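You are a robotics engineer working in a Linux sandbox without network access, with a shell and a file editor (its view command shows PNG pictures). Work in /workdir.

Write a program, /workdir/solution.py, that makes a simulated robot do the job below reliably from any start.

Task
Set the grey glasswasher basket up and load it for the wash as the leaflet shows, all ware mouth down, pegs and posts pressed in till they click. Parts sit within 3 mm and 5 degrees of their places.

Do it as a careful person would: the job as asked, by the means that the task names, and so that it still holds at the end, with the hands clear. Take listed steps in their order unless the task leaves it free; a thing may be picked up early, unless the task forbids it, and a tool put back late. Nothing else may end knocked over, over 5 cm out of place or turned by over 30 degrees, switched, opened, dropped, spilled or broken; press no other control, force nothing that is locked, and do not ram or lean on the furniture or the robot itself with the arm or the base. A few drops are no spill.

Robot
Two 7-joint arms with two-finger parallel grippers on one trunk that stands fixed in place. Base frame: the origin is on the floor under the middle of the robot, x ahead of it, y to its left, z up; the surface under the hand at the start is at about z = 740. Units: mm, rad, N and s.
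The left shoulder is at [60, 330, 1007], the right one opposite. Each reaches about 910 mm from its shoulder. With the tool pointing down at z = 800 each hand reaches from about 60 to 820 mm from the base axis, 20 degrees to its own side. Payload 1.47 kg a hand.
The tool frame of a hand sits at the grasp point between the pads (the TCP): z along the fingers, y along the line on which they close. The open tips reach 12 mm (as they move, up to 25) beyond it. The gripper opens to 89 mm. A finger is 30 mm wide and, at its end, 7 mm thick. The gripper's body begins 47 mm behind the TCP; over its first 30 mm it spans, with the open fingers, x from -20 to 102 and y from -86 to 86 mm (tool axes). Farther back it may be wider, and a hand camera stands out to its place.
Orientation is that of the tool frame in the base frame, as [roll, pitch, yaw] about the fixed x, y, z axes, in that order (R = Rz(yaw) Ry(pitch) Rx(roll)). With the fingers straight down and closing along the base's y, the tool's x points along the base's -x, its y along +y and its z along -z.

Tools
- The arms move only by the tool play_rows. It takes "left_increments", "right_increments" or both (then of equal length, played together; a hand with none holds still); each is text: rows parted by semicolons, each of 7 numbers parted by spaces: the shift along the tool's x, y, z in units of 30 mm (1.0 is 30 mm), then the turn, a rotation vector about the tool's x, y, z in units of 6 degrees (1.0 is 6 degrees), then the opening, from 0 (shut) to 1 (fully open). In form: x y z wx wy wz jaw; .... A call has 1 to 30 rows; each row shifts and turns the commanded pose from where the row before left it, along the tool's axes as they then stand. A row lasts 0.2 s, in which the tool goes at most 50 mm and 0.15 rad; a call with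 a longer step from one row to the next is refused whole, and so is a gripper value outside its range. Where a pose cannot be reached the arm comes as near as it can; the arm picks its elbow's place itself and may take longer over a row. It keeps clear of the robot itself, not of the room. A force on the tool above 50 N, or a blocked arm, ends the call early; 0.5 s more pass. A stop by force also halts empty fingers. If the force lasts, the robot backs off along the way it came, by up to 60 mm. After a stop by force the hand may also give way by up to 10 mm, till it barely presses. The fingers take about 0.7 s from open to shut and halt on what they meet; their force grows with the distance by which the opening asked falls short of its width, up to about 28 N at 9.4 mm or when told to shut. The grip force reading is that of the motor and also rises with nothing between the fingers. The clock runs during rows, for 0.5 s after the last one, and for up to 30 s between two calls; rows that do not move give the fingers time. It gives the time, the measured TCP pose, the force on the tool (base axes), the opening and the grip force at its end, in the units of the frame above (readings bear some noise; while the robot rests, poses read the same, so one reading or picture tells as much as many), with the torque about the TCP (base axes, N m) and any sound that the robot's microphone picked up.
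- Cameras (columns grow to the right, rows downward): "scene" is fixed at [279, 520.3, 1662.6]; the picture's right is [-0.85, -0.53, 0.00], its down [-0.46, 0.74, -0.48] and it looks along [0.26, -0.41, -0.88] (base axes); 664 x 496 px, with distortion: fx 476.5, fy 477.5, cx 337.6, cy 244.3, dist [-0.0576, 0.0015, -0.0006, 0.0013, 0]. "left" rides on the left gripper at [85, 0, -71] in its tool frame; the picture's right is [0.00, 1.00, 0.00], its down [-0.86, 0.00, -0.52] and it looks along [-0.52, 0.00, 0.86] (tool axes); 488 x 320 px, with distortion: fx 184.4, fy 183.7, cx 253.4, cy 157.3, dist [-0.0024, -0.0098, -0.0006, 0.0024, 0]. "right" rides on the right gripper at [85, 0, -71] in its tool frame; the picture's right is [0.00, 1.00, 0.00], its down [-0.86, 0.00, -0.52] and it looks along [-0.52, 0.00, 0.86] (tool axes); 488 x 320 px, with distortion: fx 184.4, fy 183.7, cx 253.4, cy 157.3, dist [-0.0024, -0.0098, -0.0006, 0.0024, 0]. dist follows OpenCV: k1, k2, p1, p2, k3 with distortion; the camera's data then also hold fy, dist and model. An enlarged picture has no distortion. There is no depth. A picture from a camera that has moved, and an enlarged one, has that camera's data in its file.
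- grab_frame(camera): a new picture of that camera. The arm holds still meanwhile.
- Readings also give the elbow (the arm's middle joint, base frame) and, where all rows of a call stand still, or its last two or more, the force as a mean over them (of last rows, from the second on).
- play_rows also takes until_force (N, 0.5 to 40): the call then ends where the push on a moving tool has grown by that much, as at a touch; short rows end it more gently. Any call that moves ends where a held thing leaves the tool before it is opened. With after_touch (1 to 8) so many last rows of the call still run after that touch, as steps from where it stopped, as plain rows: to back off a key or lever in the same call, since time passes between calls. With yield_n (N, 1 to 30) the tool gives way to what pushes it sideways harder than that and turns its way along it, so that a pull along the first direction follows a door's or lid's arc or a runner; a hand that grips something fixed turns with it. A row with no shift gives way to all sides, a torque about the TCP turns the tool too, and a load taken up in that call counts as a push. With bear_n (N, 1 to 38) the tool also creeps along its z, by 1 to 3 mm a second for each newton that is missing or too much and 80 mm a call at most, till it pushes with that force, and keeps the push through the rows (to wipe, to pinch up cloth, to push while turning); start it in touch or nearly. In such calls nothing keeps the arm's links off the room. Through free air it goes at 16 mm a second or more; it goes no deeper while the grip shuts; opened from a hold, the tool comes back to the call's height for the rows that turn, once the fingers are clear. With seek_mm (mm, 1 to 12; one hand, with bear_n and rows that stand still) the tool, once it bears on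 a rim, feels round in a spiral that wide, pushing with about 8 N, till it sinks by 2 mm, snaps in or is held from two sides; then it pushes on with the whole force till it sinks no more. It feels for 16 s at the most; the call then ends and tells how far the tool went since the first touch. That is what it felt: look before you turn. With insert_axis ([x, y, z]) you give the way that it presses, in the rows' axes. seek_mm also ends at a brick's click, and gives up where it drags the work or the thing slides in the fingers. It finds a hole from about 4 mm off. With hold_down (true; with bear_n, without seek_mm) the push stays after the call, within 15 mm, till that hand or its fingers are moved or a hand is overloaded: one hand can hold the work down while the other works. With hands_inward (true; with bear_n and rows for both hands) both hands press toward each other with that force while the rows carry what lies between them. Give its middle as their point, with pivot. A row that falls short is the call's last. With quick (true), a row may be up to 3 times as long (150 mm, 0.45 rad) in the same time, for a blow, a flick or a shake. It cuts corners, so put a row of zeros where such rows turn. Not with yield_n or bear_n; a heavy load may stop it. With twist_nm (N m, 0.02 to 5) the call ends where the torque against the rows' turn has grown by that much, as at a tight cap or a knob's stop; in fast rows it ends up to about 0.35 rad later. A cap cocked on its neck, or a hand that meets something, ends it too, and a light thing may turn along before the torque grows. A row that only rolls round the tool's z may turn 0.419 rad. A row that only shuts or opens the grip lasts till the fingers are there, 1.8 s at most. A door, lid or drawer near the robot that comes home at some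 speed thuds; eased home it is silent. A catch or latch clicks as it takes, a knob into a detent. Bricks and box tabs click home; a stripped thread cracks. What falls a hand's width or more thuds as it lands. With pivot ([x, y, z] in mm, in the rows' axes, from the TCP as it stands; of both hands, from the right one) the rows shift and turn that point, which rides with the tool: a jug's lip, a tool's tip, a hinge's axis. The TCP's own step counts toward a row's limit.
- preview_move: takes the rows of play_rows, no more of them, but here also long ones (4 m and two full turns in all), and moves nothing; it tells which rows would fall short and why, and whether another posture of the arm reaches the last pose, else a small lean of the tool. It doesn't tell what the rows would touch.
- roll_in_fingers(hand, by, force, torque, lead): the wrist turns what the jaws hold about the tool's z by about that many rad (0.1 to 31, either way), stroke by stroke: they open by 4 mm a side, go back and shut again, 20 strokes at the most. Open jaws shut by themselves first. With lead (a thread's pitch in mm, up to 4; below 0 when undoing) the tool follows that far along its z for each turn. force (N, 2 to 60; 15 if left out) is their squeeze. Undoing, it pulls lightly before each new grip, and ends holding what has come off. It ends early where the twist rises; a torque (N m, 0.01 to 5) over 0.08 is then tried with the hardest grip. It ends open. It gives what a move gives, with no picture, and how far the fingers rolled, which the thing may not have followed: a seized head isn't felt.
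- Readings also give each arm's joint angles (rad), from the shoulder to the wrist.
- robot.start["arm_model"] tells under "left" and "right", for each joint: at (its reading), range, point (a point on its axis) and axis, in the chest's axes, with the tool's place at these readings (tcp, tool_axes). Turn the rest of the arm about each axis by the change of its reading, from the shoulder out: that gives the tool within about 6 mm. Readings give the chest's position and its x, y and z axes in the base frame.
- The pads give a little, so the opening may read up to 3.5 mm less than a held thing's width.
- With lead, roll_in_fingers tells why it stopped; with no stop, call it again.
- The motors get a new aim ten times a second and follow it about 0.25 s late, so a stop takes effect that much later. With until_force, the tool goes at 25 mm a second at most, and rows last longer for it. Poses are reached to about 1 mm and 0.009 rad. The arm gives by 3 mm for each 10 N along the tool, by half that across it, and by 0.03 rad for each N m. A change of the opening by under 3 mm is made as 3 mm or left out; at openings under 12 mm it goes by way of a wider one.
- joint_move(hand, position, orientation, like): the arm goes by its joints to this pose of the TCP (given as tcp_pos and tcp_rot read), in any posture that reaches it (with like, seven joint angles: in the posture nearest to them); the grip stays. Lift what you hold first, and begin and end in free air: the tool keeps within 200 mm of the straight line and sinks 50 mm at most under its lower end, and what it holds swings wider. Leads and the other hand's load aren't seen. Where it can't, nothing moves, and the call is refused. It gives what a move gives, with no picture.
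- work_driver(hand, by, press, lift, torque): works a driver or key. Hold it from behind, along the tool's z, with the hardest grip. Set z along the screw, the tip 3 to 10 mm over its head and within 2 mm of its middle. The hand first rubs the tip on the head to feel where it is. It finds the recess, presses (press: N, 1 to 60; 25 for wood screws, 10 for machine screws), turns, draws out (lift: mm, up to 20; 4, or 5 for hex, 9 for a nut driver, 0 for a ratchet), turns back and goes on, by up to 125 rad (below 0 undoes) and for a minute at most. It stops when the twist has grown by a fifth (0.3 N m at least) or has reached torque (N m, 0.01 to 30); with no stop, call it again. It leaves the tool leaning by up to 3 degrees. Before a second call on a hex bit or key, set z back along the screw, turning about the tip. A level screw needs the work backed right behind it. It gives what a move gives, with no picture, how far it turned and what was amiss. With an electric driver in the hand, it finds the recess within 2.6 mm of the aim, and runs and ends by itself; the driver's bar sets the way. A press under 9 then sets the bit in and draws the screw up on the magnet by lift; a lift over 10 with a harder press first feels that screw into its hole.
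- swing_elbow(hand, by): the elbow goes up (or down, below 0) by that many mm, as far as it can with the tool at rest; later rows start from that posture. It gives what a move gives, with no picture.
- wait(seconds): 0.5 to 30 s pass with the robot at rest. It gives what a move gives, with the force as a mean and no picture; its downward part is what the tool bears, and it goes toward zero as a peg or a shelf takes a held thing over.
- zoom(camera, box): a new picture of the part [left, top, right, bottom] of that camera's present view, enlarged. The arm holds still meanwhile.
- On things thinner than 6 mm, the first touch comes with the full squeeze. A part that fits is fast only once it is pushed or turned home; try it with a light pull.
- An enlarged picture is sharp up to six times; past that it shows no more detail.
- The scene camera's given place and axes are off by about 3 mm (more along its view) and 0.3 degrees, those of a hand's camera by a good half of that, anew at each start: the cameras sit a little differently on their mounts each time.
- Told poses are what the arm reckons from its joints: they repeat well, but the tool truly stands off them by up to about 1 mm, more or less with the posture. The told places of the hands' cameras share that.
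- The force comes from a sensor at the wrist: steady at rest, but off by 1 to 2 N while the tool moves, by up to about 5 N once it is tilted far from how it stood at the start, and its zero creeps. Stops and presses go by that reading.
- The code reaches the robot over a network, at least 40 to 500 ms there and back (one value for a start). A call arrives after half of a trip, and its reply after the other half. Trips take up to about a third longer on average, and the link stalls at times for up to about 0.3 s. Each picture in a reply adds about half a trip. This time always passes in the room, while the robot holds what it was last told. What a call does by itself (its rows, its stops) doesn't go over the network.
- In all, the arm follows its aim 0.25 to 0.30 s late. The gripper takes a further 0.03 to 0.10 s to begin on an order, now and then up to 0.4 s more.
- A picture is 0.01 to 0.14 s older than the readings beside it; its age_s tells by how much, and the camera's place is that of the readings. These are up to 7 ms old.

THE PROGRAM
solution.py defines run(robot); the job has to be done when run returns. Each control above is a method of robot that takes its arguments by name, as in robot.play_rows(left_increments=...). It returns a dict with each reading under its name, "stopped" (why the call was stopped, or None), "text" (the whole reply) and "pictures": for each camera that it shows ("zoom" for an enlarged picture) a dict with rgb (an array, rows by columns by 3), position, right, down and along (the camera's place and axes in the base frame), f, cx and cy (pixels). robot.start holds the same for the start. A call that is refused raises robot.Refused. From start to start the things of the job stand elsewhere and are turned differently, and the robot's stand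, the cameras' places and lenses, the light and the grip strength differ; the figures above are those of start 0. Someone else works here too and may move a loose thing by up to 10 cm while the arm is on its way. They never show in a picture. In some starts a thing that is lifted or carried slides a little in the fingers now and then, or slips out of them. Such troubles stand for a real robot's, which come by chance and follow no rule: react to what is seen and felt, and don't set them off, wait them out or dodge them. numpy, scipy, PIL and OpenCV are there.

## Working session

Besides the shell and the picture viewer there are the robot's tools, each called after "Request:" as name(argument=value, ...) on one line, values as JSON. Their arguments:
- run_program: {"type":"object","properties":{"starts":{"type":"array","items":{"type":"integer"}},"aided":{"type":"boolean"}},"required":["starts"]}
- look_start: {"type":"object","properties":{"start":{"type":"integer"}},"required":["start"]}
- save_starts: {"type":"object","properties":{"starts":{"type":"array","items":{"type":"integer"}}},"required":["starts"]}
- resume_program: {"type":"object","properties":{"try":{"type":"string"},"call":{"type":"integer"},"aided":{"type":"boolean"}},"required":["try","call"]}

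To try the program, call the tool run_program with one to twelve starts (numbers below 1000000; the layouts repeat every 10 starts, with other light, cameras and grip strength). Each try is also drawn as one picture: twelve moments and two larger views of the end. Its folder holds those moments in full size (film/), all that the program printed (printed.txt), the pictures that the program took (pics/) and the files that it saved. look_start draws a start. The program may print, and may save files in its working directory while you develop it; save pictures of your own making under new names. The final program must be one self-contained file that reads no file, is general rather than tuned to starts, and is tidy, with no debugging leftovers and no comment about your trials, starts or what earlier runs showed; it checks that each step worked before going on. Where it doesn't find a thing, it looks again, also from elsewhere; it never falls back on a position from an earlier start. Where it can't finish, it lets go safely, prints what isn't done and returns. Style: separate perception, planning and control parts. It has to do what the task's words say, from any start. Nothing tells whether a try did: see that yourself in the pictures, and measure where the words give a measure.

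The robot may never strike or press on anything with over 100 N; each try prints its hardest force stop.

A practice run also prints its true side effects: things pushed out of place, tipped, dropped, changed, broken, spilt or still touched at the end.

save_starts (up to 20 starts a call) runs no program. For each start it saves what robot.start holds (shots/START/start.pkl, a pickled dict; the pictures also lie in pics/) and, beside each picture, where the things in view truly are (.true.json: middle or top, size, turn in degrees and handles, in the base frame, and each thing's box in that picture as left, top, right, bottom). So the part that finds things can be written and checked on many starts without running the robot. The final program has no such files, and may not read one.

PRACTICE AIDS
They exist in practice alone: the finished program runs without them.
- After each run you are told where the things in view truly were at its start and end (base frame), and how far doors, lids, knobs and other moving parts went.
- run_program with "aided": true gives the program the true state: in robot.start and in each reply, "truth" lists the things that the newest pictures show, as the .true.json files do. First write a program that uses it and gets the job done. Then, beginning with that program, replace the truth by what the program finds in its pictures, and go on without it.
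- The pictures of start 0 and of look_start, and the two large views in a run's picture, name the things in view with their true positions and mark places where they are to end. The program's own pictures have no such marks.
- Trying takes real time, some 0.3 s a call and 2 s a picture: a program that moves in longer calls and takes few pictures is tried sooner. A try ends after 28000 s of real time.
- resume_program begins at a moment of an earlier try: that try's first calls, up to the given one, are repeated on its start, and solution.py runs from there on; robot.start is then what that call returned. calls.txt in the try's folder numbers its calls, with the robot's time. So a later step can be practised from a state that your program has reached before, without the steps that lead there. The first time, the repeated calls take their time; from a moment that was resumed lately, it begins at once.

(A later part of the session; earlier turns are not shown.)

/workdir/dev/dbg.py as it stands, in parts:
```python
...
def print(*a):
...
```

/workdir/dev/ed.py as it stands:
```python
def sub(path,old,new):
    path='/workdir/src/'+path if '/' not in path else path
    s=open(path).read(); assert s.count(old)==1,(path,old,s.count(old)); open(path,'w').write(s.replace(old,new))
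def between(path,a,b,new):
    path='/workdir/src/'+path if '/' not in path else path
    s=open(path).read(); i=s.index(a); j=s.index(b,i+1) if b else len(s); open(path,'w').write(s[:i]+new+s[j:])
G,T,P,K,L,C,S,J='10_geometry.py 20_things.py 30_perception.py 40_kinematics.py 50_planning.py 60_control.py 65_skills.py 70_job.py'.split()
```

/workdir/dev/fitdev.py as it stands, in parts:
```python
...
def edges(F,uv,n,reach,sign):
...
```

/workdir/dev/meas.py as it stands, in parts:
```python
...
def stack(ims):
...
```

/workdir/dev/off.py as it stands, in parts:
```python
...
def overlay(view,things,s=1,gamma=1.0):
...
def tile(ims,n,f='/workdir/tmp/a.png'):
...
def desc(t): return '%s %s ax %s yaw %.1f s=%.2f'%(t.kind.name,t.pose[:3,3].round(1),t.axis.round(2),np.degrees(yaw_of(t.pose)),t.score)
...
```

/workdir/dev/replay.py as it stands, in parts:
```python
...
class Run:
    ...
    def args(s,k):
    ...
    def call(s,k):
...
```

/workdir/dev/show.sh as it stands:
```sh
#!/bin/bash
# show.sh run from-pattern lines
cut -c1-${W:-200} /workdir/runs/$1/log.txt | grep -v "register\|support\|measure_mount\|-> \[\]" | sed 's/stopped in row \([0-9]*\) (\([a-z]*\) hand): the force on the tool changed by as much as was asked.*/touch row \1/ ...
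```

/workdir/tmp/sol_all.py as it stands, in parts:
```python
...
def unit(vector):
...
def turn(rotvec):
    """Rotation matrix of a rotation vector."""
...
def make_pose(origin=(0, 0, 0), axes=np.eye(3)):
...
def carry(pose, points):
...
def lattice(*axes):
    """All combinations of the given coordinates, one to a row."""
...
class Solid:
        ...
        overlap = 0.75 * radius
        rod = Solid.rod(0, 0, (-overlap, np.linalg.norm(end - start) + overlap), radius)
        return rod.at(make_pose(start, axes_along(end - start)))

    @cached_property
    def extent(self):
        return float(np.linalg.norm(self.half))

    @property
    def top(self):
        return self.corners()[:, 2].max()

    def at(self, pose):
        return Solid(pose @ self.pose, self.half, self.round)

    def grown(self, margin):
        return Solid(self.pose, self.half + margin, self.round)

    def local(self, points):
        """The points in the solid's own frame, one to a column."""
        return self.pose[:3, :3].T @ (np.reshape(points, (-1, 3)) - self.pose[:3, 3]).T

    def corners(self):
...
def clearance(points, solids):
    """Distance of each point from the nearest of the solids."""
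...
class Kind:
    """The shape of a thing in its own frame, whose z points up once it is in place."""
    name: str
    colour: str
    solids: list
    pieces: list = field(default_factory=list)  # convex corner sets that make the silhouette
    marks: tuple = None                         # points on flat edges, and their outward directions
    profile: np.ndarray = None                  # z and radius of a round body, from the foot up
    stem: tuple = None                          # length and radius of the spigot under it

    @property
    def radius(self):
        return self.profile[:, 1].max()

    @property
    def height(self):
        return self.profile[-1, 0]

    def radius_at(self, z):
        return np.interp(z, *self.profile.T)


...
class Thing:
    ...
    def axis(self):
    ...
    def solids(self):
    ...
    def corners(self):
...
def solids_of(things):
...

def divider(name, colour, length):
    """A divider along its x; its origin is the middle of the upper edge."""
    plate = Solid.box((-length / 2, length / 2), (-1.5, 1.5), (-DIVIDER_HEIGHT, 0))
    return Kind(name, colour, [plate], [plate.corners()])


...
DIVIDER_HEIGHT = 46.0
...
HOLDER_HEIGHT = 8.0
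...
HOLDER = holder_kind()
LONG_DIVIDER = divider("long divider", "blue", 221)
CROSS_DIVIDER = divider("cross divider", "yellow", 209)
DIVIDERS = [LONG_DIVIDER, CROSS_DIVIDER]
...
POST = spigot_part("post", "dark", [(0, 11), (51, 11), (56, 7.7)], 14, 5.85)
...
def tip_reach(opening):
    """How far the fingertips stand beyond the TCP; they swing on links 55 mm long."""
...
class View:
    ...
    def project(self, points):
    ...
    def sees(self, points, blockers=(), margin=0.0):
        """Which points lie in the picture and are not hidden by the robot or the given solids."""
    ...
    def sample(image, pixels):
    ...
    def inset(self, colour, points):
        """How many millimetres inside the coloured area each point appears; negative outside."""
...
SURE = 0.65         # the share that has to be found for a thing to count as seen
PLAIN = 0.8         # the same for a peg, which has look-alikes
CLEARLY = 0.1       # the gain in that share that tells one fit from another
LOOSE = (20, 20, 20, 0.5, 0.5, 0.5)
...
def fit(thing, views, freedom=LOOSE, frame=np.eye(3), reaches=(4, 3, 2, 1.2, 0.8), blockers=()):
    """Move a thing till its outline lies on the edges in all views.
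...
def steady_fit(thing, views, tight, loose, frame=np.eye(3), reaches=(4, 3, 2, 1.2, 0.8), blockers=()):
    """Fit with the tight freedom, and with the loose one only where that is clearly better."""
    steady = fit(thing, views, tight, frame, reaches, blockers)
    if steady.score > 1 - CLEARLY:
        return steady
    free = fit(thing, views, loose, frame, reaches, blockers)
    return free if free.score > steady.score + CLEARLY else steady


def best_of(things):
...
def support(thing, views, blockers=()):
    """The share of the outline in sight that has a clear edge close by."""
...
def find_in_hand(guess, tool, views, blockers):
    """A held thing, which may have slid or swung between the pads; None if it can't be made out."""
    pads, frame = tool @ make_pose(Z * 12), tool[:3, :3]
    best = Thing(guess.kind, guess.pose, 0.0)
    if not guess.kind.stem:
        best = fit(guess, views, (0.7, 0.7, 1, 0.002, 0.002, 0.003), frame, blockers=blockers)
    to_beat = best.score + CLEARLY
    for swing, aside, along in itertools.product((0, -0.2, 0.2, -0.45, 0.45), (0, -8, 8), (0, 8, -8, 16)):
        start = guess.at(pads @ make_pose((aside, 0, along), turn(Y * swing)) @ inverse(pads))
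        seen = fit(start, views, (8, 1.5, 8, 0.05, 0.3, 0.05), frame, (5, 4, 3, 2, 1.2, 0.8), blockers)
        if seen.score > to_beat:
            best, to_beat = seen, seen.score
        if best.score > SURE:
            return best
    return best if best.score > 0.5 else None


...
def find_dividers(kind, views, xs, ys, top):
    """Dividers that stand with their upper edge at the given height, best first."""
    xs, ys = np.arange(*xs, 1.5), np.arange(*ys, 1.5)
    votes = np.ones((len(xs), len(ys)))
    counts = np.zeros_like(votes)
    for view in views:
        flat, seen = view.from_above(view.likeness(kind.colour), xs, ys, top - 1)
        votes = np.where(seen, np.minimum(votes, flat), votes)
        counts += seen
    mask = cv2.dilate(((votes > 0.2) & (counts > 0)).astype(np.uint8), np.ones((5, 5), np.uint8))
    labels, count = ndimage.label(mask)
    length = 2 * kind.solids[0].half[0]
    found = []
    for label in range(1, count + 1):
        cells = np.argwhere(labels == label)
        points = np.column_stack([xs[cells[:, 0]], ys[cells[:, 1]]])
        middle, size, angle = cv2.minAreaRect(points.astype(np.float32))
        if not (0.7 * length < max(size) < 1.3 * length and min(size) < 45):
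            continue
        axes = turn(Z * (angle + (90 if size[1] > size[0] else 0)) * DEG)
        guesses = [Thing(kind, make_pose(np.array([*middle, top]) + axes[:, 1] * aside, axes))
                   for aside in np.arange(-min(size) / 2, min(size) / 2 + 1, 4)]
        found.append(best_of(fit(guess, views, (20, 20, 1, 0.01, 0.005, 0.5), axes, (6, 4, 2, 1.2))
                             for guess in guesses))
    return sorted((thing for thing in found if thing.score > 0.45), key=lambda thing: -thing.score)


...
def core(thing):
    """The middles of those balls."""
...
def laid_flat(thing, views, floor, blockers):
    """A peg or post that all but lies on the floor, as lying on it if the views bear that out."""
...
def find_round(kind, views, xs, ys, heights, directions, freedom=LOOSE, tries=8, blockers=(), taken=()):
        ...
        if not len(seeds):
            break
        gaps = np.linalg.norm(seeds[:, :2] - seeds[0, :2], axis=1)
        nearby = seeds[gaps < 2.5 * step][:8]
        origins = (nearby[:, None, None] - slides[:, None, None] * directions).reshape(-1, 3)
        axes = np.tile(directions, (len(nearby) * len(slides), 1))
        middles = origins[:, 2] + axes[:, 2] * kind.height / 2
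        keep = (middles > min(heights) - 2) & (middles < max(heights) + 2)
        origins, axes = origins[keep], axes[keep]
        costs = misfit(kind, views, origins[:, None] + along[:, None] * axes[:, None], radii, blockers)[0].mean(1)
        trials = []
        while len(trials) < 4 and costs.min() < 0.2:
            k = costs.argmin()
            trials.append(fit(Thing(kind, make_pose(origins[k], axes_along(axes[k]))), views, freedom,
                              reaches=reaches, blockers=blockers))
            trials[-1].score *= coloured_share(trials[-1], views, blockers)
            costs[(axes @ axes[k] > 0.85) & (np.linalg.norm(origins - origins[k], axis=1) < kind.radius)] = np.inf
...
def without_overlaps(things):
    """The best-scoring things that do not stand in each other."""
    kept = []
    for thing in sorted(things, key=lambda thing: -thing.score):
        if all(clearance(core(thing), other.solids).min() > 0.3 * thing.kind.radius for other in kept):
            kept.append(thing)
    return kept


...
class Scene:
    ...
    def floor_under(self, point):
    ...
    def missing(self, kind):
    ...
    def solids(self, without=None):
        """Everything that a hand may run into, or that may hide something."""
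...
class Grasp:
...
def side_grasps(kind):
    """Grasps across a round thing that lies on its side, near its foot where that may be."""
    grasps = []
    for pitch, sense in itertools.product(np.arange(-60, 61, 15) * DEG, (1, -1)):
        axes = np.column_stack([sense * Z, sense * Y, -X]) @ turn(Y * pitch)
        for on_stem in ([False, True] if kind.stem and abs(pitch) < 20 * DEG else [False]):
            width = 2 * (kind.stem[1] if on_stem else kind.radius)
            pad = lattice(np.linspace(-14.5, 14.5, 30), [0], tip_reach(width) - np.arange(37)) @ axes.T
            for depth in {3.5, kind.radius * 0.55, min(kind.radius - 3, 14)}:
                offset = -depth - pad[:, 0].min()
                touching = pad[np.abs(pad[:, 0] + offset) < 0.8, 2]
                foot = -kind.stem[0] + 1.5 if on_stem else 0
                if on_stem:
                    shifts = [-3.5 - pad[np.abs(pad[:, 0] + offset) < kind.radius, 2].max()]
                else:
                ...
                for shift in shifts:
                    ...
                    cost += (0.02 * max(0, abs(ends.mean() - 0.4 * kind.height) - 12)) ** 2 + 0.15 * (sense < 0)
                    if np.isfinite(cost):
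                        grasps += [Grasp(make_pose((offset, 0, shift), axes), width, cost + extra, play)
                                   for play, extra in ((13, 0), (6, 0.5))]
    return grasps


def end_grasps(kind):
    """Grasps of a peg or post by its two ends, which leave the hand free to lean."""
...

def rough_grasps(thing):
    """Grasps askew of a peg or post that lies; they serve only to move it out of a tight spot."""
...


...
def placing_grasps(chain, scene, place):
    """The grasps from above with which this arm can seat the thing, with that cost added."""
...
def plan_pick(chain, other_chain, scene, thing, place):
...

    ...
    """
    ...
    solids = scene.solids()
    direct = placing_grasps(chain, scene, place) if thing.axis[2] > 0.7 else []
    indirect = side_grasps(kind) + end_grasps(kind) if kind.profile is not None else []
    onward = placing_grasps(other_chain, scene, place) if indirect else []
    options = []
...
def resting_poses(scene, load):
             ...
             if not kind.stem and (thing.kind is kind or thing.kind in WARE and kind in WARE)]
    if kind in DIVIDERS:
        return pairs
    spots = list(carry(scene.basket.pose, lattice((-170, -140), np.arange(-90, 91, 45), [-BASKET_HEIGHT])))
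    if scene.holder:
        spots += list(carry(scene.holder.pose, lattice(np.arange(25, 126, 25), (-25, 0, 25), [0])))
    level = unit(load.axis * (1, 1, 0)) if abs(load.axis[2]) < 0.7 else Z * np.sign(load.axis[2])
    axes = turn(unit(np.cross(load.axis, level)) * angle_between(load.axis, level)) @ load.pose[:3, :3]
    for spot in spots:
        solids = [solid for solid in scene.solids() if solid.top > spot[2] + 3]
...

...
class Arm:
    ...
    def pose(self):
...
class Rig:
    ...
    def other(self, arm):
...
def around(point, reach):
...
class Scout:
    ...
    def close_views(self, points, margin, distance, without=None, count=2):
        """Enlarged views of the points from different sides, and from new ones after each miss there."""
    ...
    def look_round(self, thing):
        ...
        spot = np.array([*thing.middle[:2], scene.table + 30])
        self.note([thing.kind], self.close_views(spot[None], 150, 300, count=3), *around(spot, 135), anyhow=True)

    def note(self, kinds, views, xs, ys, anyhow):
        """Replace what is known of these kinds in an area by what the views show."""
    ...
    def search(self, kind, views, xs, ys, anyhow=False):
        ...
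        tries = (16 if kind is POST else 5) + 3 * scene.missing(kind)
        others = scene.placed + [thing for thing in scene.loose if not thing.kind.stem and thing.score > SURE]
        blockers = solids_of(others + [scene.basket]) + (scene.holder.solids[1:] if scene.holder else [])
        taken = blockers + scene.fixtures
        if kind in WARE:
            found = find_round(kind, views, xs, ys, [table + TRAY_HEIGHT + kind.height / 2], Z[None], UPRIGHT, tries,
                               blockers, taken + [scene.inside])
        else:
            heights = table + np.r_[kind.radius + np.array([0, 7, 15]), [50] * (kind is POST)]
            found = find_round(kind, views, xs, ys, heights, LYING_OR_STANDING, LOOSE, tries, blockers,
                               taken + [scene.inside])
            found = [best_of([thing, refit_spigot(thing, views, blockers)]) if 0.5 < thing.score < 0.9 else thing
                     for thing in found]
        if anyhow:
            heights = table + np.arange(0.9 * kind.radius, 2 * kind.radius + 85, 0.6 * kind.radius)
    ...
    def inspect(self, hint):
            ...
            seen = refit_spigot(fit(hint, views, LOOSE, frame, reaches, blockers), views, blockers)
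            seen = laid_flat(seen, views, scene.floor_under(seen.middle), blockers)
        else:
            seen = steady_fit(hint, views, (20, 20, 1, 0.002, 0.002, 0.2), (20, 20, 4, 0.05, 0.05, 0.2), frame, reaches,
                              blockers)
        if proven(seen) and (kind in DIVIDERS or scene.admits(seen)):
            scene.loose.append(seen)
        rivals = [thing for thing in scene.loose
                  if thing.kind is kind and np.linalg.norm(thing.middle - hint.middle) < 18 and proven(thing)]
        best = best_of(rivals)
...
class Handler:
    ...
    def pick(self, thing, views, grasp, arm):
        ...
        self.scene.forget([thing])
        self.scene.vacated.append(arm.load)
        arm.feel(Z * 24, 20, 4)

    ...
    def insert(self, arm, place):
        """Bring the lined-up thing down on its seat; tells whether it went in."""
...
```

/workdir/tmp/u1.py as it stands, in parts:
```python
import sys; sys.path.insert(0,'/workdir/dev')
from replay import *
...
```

View /workdir/start0/pics/000_scene.png

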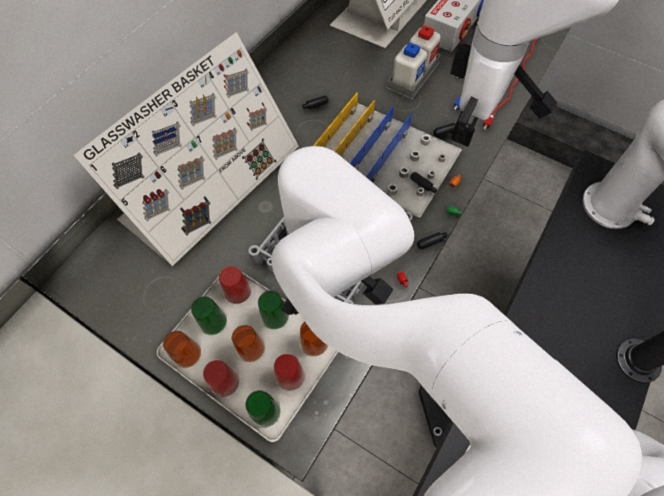

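```bash
cd /workdir; cat > tmp/ed1.py <<'E'
import sys; sys.path.insert(0,'/workdir/dev')
from ed import *
# --- along-length
sub(P,'''    steady = fit(thing, views, tight, frame, reaches, blockers)
    if steady.score > 1 - CLEARLY:
        return steady
    free = fit(thing, views, loose, frame, reaches, blockers)
    return free if free.score > steady.score + CLEARLY else steady
''','''    steady = slide_to_ends(fit(thing, views, tight, frame, reaches, blockers), views, blockers)
    if steady.score > 1 - CLEARLY:
        return steady
    free = fit(thing, views, loose, frame, reaches, blockers)
    return free if free.score > steady.score + CLEARLY else steady


def slide_to_ends(thing, views, blockers=()):
    """The long edges of a divider fit anywhere along its length; find where its ends do too."""
    if thing.kind not in DIVIDERS or thing.score > 0.95:
        return thing
    best = best_of(fit(Thing(thing.kind, thing.pose @ make_pose(X * slide)), views, (8, 1, 1, 0.005, 0.005, 0.005),
                       thing.pose[:3, :3], (6, 4, 3, 2, 1.2, 0.8), blockers) for slide in (-9, 9, -18, 18))
    return best if best.score > thing.score + 0.03 else thing
''')
sub(P,'''        if best.score > SURE:
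            return best
    return best if best.score > 0.5 else None
''','''        if best.score > SURE:
            break
    return slide_to_ends(best, views, blockers) if best.score > 0.5 else None
''')
sub(P,'''        found.append(best_of(fit(guess, views, (20, 20, 1, 0.01, 0.005, 0.5), axes, (6, 4, 2, 1.2))
                             for guess in guesses))
    return sorted((thing for thing in found if thing.score > 0.45), key=lambda thing: -thing.score)
''','''        best = best_of(fit(guess, views, (20, 20, 1, 0.01, 0.005, 0.5), axes, (6, 4, 2, 1.2)) for guess in guesses)
        found.append(slide_to_ends(best, views))
    return sorted((thing for thing in found if thing.score > 0.45), key=lambda thing: -thing.score)


def border_gap(colour, views, points, blockers):
    """How far the points appear from the border of a colour (0 to 1), on average over the views."""
    total, count = 0.25, 0.5
    for view in views:
        seen = view.sees(points, blockers)
        total, count = total + seen * np.minimum(np.abs(view.inset(colour, points)) / 7, 1), count + seen
    return total / count


def find_fallen_divider(kind, views, xs, ys, table, blockers, taken):
    """A divider that lies or leans anyhow, from the points that the views show on the border of its colour."""
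    half = kind.solids[0].half[0]
    seeds = lattice(np.arange(*xs, 4.0), np.arange(*ys, 4.0), table + np.arange(2, 130, 4.0))
    seeds = seeds[sum(np.abs(view.inset(kind.colour, seeds)) < 3 for view in views) > 1]
    seeds = seeds[clearance(seeds, taken) > 5]
    if len(seeds) < 20:
        return []
    seeds = seeds[np.argsort(border_gap(kind.colour, views, seeds, blockers))[:300]]
    a, b, c = seeds[np.random.default_rng(0).integers(len(seeds), size=(3, 8000))]
    normals = np.cross(c - a, b - a)
    axes = np.stack([unit(b - a), unit(normals), np.cross(unit(b - a), unit(normals))], -1)
    lengths = np.linalg.norm(b - a, axis=1)
    keep = (lengths > 50) & (lengths < 2 * half) & (np.linalg.norm(normals, axis=1) > 8 * lengths)
    origins, axes = ((a + b) / 2)[keep], axes[keep] * (1, -1, -1) * 1.0

    def ranked(origins, axes, edge):
        points = origins[:, None] + edge @ axes.transpose(0, 2, 1)
        sunk = np.maximum(table - 2 - points[..., 2].min(1), 0) / 30
        return np.argsort(border_gap(kind.colour, views, points, blockers).mean(1) + sunk)

    if not len(origins):
        return []
    best = ranked(origins, axes, lattice(np.linspace(-50, 50, 9), [0], (-DIVIDER_HEIGHT, 0)))[:25]
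    slides = np.arange(25 - half, half - 25, 4)
    origins = (origins[best, None] + slides[:, None] * axes[best, None, :, 0]).reshape(-1, 3)
    axes = np.repeat(axes[best], len(slides), 0)
    edge = np.vstack([lattice(np.linspace(-half, half, 16), [0], (-DIVIDER_HEIGHT, 0)),
                      lattice((-half, half), [0], np.linspace(-DIVIDER_HEIGHT, 0, 8))])
    best = best_of(fit(Thing(kind, make_pose(origins[k], axes[k])), views, LOOSE, reaches=(8, 6, 4, 3, 2, 1.2),
                       blockers=blockers) for k in ranked(origins, axes, edge)[:30:5])
    return [right_way_up(slide_to_ends(best, views, blockers), views, blockers)] if best.score > 0.45 else []


def right_way_up(divider, views, blockers):
    """The divider, turned over if its slots show at the other edge."""
    def contrast(thing):
        slots, total = carry(thing.pose, thing.kind.slots), 0.0
        for view in views:
            points = slots[view.sees(slots, blockers), None] + np.arange(-8, 8.1, 1)[:, None] * thing.pose[:3, 0]
            colours = np.log(12 + np.stack([view.sample(image, view.project(points)) for image in view.channels], -1))
            departures = np.linalg.norm(colours - np.median(colours, 1, keepdims=True), axis=-1)
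            total += np.maximum(departures[:, 5:12].max(1, initial=0) - departures[:, [0, 1, -2, -1]].max(1), 0).sum()
        return total

    over = Thing(divider.kind, divider.pose @ make_pose(-Z * DIVIDER_HEIGHT, turn(X * np.pi)), divider.score)
    return max((divider, over), key=lambda thing: contrast(thing) + 0.3 * thing.axis[2])
''')
sub(P,'''axes[keep] * (1, -1, -1) * 1.0''','''axes[keep]''')
sub(P,'''    normals = np.cross(c - a, b - a)
''','''    normals = np.cross(b - a, c - a)
''')
sub(T,'''    stem: tuple = None                          # length and radius of the spigot under it
''','''    stem: tuple = None                          # length and radius of the spigot under it
    slots: np.ndarray = None                    # points in the slots of a divider
''')
sub(T,'''def divider(name, colour, length):''','''def divider(name, colour, length, slot_x, slot_z):''')
sub(T,'''    return Kind(name, colour, [plate], [plate.corners()])''','''    slots = lattice((-slot_x, slot_x), [0], slot_z + np.array([-5, 0, 5]))
    return Kind(name, colour, [plate], [plate.corners()], slots=slots)''')
sub(T,'''"blue", 221)''','''"blue", 221, 37, -10)''')
sub(T,'''"yellow", 209)''','''"yellow", 209, 35, -36)''')
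sub(T,'''    @property
    def middle(self):''','''    @property
    def upright(self):
        return self.axis[2] > 0.995

    @property
    def middle(self):''')
# --- grasps
sub(L,'''                    if np.isfinite(cost):
                        grasps += [Grasp(make_pose((offset, 0, shift), axes), width, cost + extra, play)
''','''                    if np.isfinite(cost):
                        across = width if on_stem else 2 * kind.radius_at(ends[0])
                        grasps += [Grasp(make_pose((offset, 0, shift), axes), across, cost + extra, play)
''')
sub(L,'''def rough_grasps(thing):''','''def edge_grasps(kind):
    """Grasps of a divider by its two long edges."""
    level = make_pose(-Z * DIVIDER_HEIGHT / 2, np.column_stack([X, -Z, Y]))
    return [Grasp(level @ make_pose((along, 0, depth), turn(Z * spin))
                  @ make_pose((0, 0, -tip_reach(DIVIDER_HEIGHT))), DIVIDER_HEIGHT,
                  (along / 50) ** 2 + (9 - depth) / 10 + extra, play)
            for along in (0, -20, 20, -60, 60) for depth in (9, 4, 1.5) for spin in (0, np.pi)
            for play, extra in ((12, 0), (6, 0.5))]


def rough_grasps(thing):''')
sub(L,'''    direct = placing_grasps(chain, scene, place) if thing.axis[2] > 0.7 else []
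    indirect = side_grasps(kind) + end_grasps(kind) if kind.profile is not None else []
''','''    direct = placing_grasps(chain, scene, place) if thing.axis[2] > 0.3 else []
    if kind in DIVIDERS:
        indirect = [] if thing.upright else edge_grasps(kind)
    else:
        indirect = side_grasps(kind) + end_grasps(kind)
''')
# --- search / inspect
sub(S,'''        if kind in DIVIDERS:
            found = find_dividers(kind, views, xs, ys, table + HOLDER_HEIGHT + DIVIDER_HEIGHT)
            return [thing for thing in found if clearance(thing.middle, [scene.inside]) > 0]
        tries = (16 if kind is POST else 5) + 3 * scene.missing(kind)
        others = scene.placed + [thing for thing in scene.loose if not thing.kind.stem and thing.score > SURE]
        blockers = solids_of(others + [scene.basket]) + (scene.holder.solids[1:] if scene.holder else [])
        taken = blockers + scene.fixtures
''','''        others = scene.placed + [thing for thing in scene.loose if not thing.kind.stem and thing.score > SURE]
        blockers = solids_of(others + [scene.basket]) + (scene.holder.solids[1:] if scene.holder else [])
        if kind in DIVIDERS:
            found = find_dividers(kind, views, xs, ys, table + HOLDER_HEIGHT + DIVIDER_HEIGHT)
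            found = [thing for thing in found if clearance(thing.middle, [scene.inside]) > 0]
            if anyhow:
                sure = [thing for thing in found if thing.score > PLAIN]
                found += find_fallen_divider(kind, views, xs, ys, table, blockers + solids_of(sure),
                                             solids_of(others + sure) + scene.fixtures)
            return without_overlaps(found)
        tries = (16 if kind is POST else 5) + 3 * scene.missing(kind)
        taken = blockers + scene.fixtures
''')
sub(P,'''        if all(clearance(core(thing), other.solids).min() > 0.3 * thing.kind.radius for other in kept):
''','''        points, gap = (thing.middle, 10) if thing.kind in DIVIDERS else (core(thing), 0.3 * thing.kind.radius)
        if all(clearance(points, other.solids).min() > gap for other in kept):
''')
sub(S,'''            seen = laid_flat(seen, views, scene.floor_under(seen.middle), blockers)
        else:
            seen = steady_fit(hint, views, (20, 20, 1, 0.002, 0.002, 0.2), (20, 20, 4, 0.05, 0.05, 0.2), frame, reaches,
                              blockers)
''','''            seen = laid_flat(seen, views, scene.floor_under(seen.middle), blockers)
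        elif hint.upright:
            seen = steady_fit(hint, views, (20, 20, 1, 0.002, 0.002, 0.2), (20, 20, 4, 0.05, 0.05, 0.2), frame, reaches,
                              blockers)
        else:
            seen = slide_to_ends(fit(hint, views, LOOSE, frame, reaches, blockers), views, blockers)
            seen = right_way_up(seen, views, blockers) if kind in DIVIDERS else seen
''')
sub(S,'''        self.scene.vacated.append(arm.load)
''','''        if thing.upright and clearance(thing.middle, [self.scene.inside]) > 0:
            self.scene.vacated.append(arm.load)
''')
sub(S,'''        self.note([thing.kind], self.close_views(spot[None], 150, 300, count=3), *around(spot, 135), anyhow=True)
''','''        reach = 190 if thing.kind in DIVIDERS else 135
        views = self.close_views(spot[None], reach + 15, 300, count=3)
        self.note([thing.kind], views, *around(spot, reach), anyhow=True)
''')
E
python tmp/ed1.py && python tmp/u1.py 2>&1 | grep -v "^    "; python - <<'E'
import sys; sys.path.insert(0,'/workdir/dev')
from replay import *
for name,ks in (('021_start50',(79,106,114,121)),('021_start57',(82,83,91))):
    R=Run(name)
    for k in ks:
        t=time.time(); r=R.call(k); print(name,k,[desc(t) for t in r] if isinstance(r,list) else desc(r),'%.1fs'%(time.time()-t))
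E
```

```text
021_start50 79 steady_fit cross divider [ 718.9 -168.1  790.4] ax [-0. -0.  1.] yaw 90.8 s=0.80
021_start50 106 steady_fit cross divider [ 718.4 -185.3  794.3] ax [-0.  0.  1.] yaw 90.8 s=0.86
021_start50 114 find_in_hand cross divider [554.1  63.1 860.1] ax [-0.  0.  1.] yaw -0.1 s=0.76
021_start50 121 find_in_hand cross divider [554.2  63.8 849. ] ax [-0.   -0.01  1.  ] yaw -179.9 s=0.79
021_start57 82 find_dividers ['cross divider [ 736.7 -297.7  794.4] ax [ 0.01 -0.    1.  ] yaw 88.9 s=0.51']
021_start57 83 steady_fit cross divider [ 734.1 -294.7  794.4] ax [ 0.01 -0.    1.  ] yaw 90.1 s=0.92
021_start57 91 find_in_hand cross divider [605.3 -37.5 856.6] ax [ 0.03 -0.    1.  ] yaw 0.0 s=0.85
021_start50 79 cross divider [ 718.9 -168.1  790.4] ax [-0. -0.  1.] yaw 90.8 s=0.81 0.2s
021_start50 106 cross divider [ 718.2 -171.   794.3] ax [-0.  0.  1.] yaw 90.8 s=0.90 0.3s
021_start50 114 cross divider [567.6  63.2 860.2] ax [-0.  0.  1.] yaw -0.1 s=0.93 0.2s
021_start50 121 cross divider [537.9  63.8 848.9] ax [-0.   -0.01  1.  ] yaw -179.9 s=0.90 0.2s
021_start57 82 ['cross divider [ 736.8 -281.   794.4] ax [ 0.01 -0.    1.  ] yaw 89.0 s=0.55'] 0.8s
021_start57 83 cross divider [ 734.1 -282.   794.4] ax [ 0.01 -0.    1.  ] yaw 90.2 s=0.98 0.2s
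021_start57 91 cross divider [617.8 -37.5 856.2] ax [ 0.03 -0.    1.  ] yaw 0.0 s=0.97 0.2s
```

```bash
cd /workdir; python - <<'E'
import sys; sys.path.insert(0,'/workdir/dev')
from replay import *
R=Run('021_start50'); a,kw,r=R.args(79); print(desc(a[0]),desc(r),a[2:5])
a2,_,r2=R.args(106); print(desc(a2[0]))
t=R.call(106)
print(support(t,a[1],a[6]),desc(fit(t,a[1],a[2],a[4],a[5],a[6])))
tile([overlay(v,[r],2) for v in a[1]]+[overlay(v,[t],2) for v in a[1]],2)
E
W=170 dev/show.sh 021_start50 "r7[6-9]" 14
```

```text
cross divider [ 717.1 -169.9  794.1] ax [-0. -0.  1.] yaw 90.7 s=0.85 cross divider [ 718.9 -168.1  790.4] ax [-0. -0.  1.] yaw 90.8 s=0.80 [[20, 20, 1, 0.002, 0.002, 0.2], [20, 20, 4, 0.05, 0.05, 0.2], array([[-0.01, -1.  , -0.  ],
       [ 1.  , -0.01, -0.  ],
       [ 0.  , -0.  ,  1.  ]])]
cross divider [ 716.7 -186.   794.3] ax [-0.  0.  1.] yaw 90.8 s=0.60
0.44863445 cross divider [ 718.9 -168.2  790.6] ax [-0.  0.  1.] yaw 90.8 s=0.81
[ 179 #106] fit r78 [v42 v43] -> <long divider [520.1 100.8 794.5] ax[-0.01 0. 1. ] yaw90.1 s0.93> 
[ 179 #106] measure near long divider [v42 v43] -> None ERR [0.31 0.05 0.4 ] 0.7mm 0.7deg s0.93 clicks 0 
[ 182 #108] > inspect <cross divider [ 717.1 -169.9 794.1] ax[-0. -0. 1.] yaw90.7 s0.85>
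[ 191 #113] steady_fit r79 [v44 v45] -> <cross divider [ 718.9 -168.1 790.4] ax[-0. -0. 1.] yaw90.8 s0.80> 
[ 191 #113] plan_pick r80 left cross divider -> [0.20 <G p[0. 0. 4.6] z[ 0. -0. -1.] w3.0/19.0 c0.02>] (3s)
[ 191 #113] plan_pick r81 left cross divider -> [8.04 <G p[66.3 3.9 12.1] z[-0.41 -0.16 -0.9 ] w3.0/19.0 c6.80>] 
[ 191 #113] > pick <cross divider [ 718.9 -168.1 790.4] ax[-0. -0. 1.] yaw90.8 s0.80> [v44 v45] <G p[0. 0. 4.6] z[ 0. -0. -1.] w3.0/19.0 c0.02> right
[ 198 #116] fit r82 [v44 v45 v46] -> <cross divider [ 718.7 -168.4 789.8] ax[-0. -0. 1.] yaw90.8 s0.42> 
left cross divider: the cross divider is no longer where it was
[ 198 #116] > look_round <cross divider [ 718.9 -168.1 790.4] ax[-0. -0. 1.] yaw90.8 s0.80>
[ 208 #123] find_dividers r84 cross divider [v47 v48 v49] [-303.11 -33.11] -> [<cross divider [ 666.7 -171.5 795.1] ax[0. 0. 1.] yaw90.7 s0.70> <cross divider [ 716.
[ 208 #123] > inspect <cross divider [ 666.7 -171.5 795.1] ax[0. 0. 1.] yaw90.7 s0.70>
[ 214 #127] steady_fit r85 [v50 v51] -> <cross divider [ 667.1 -172.2 793.7] ax[0. 0. 1.] yaw90.7 s0.77> 
[ 214 #127] plan_pick r86 left cross divider -> [0.20 <G p[0. 0. 4.6] z[ 0. -0. -1.] w3.0/19.0 c0.02>] 
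```

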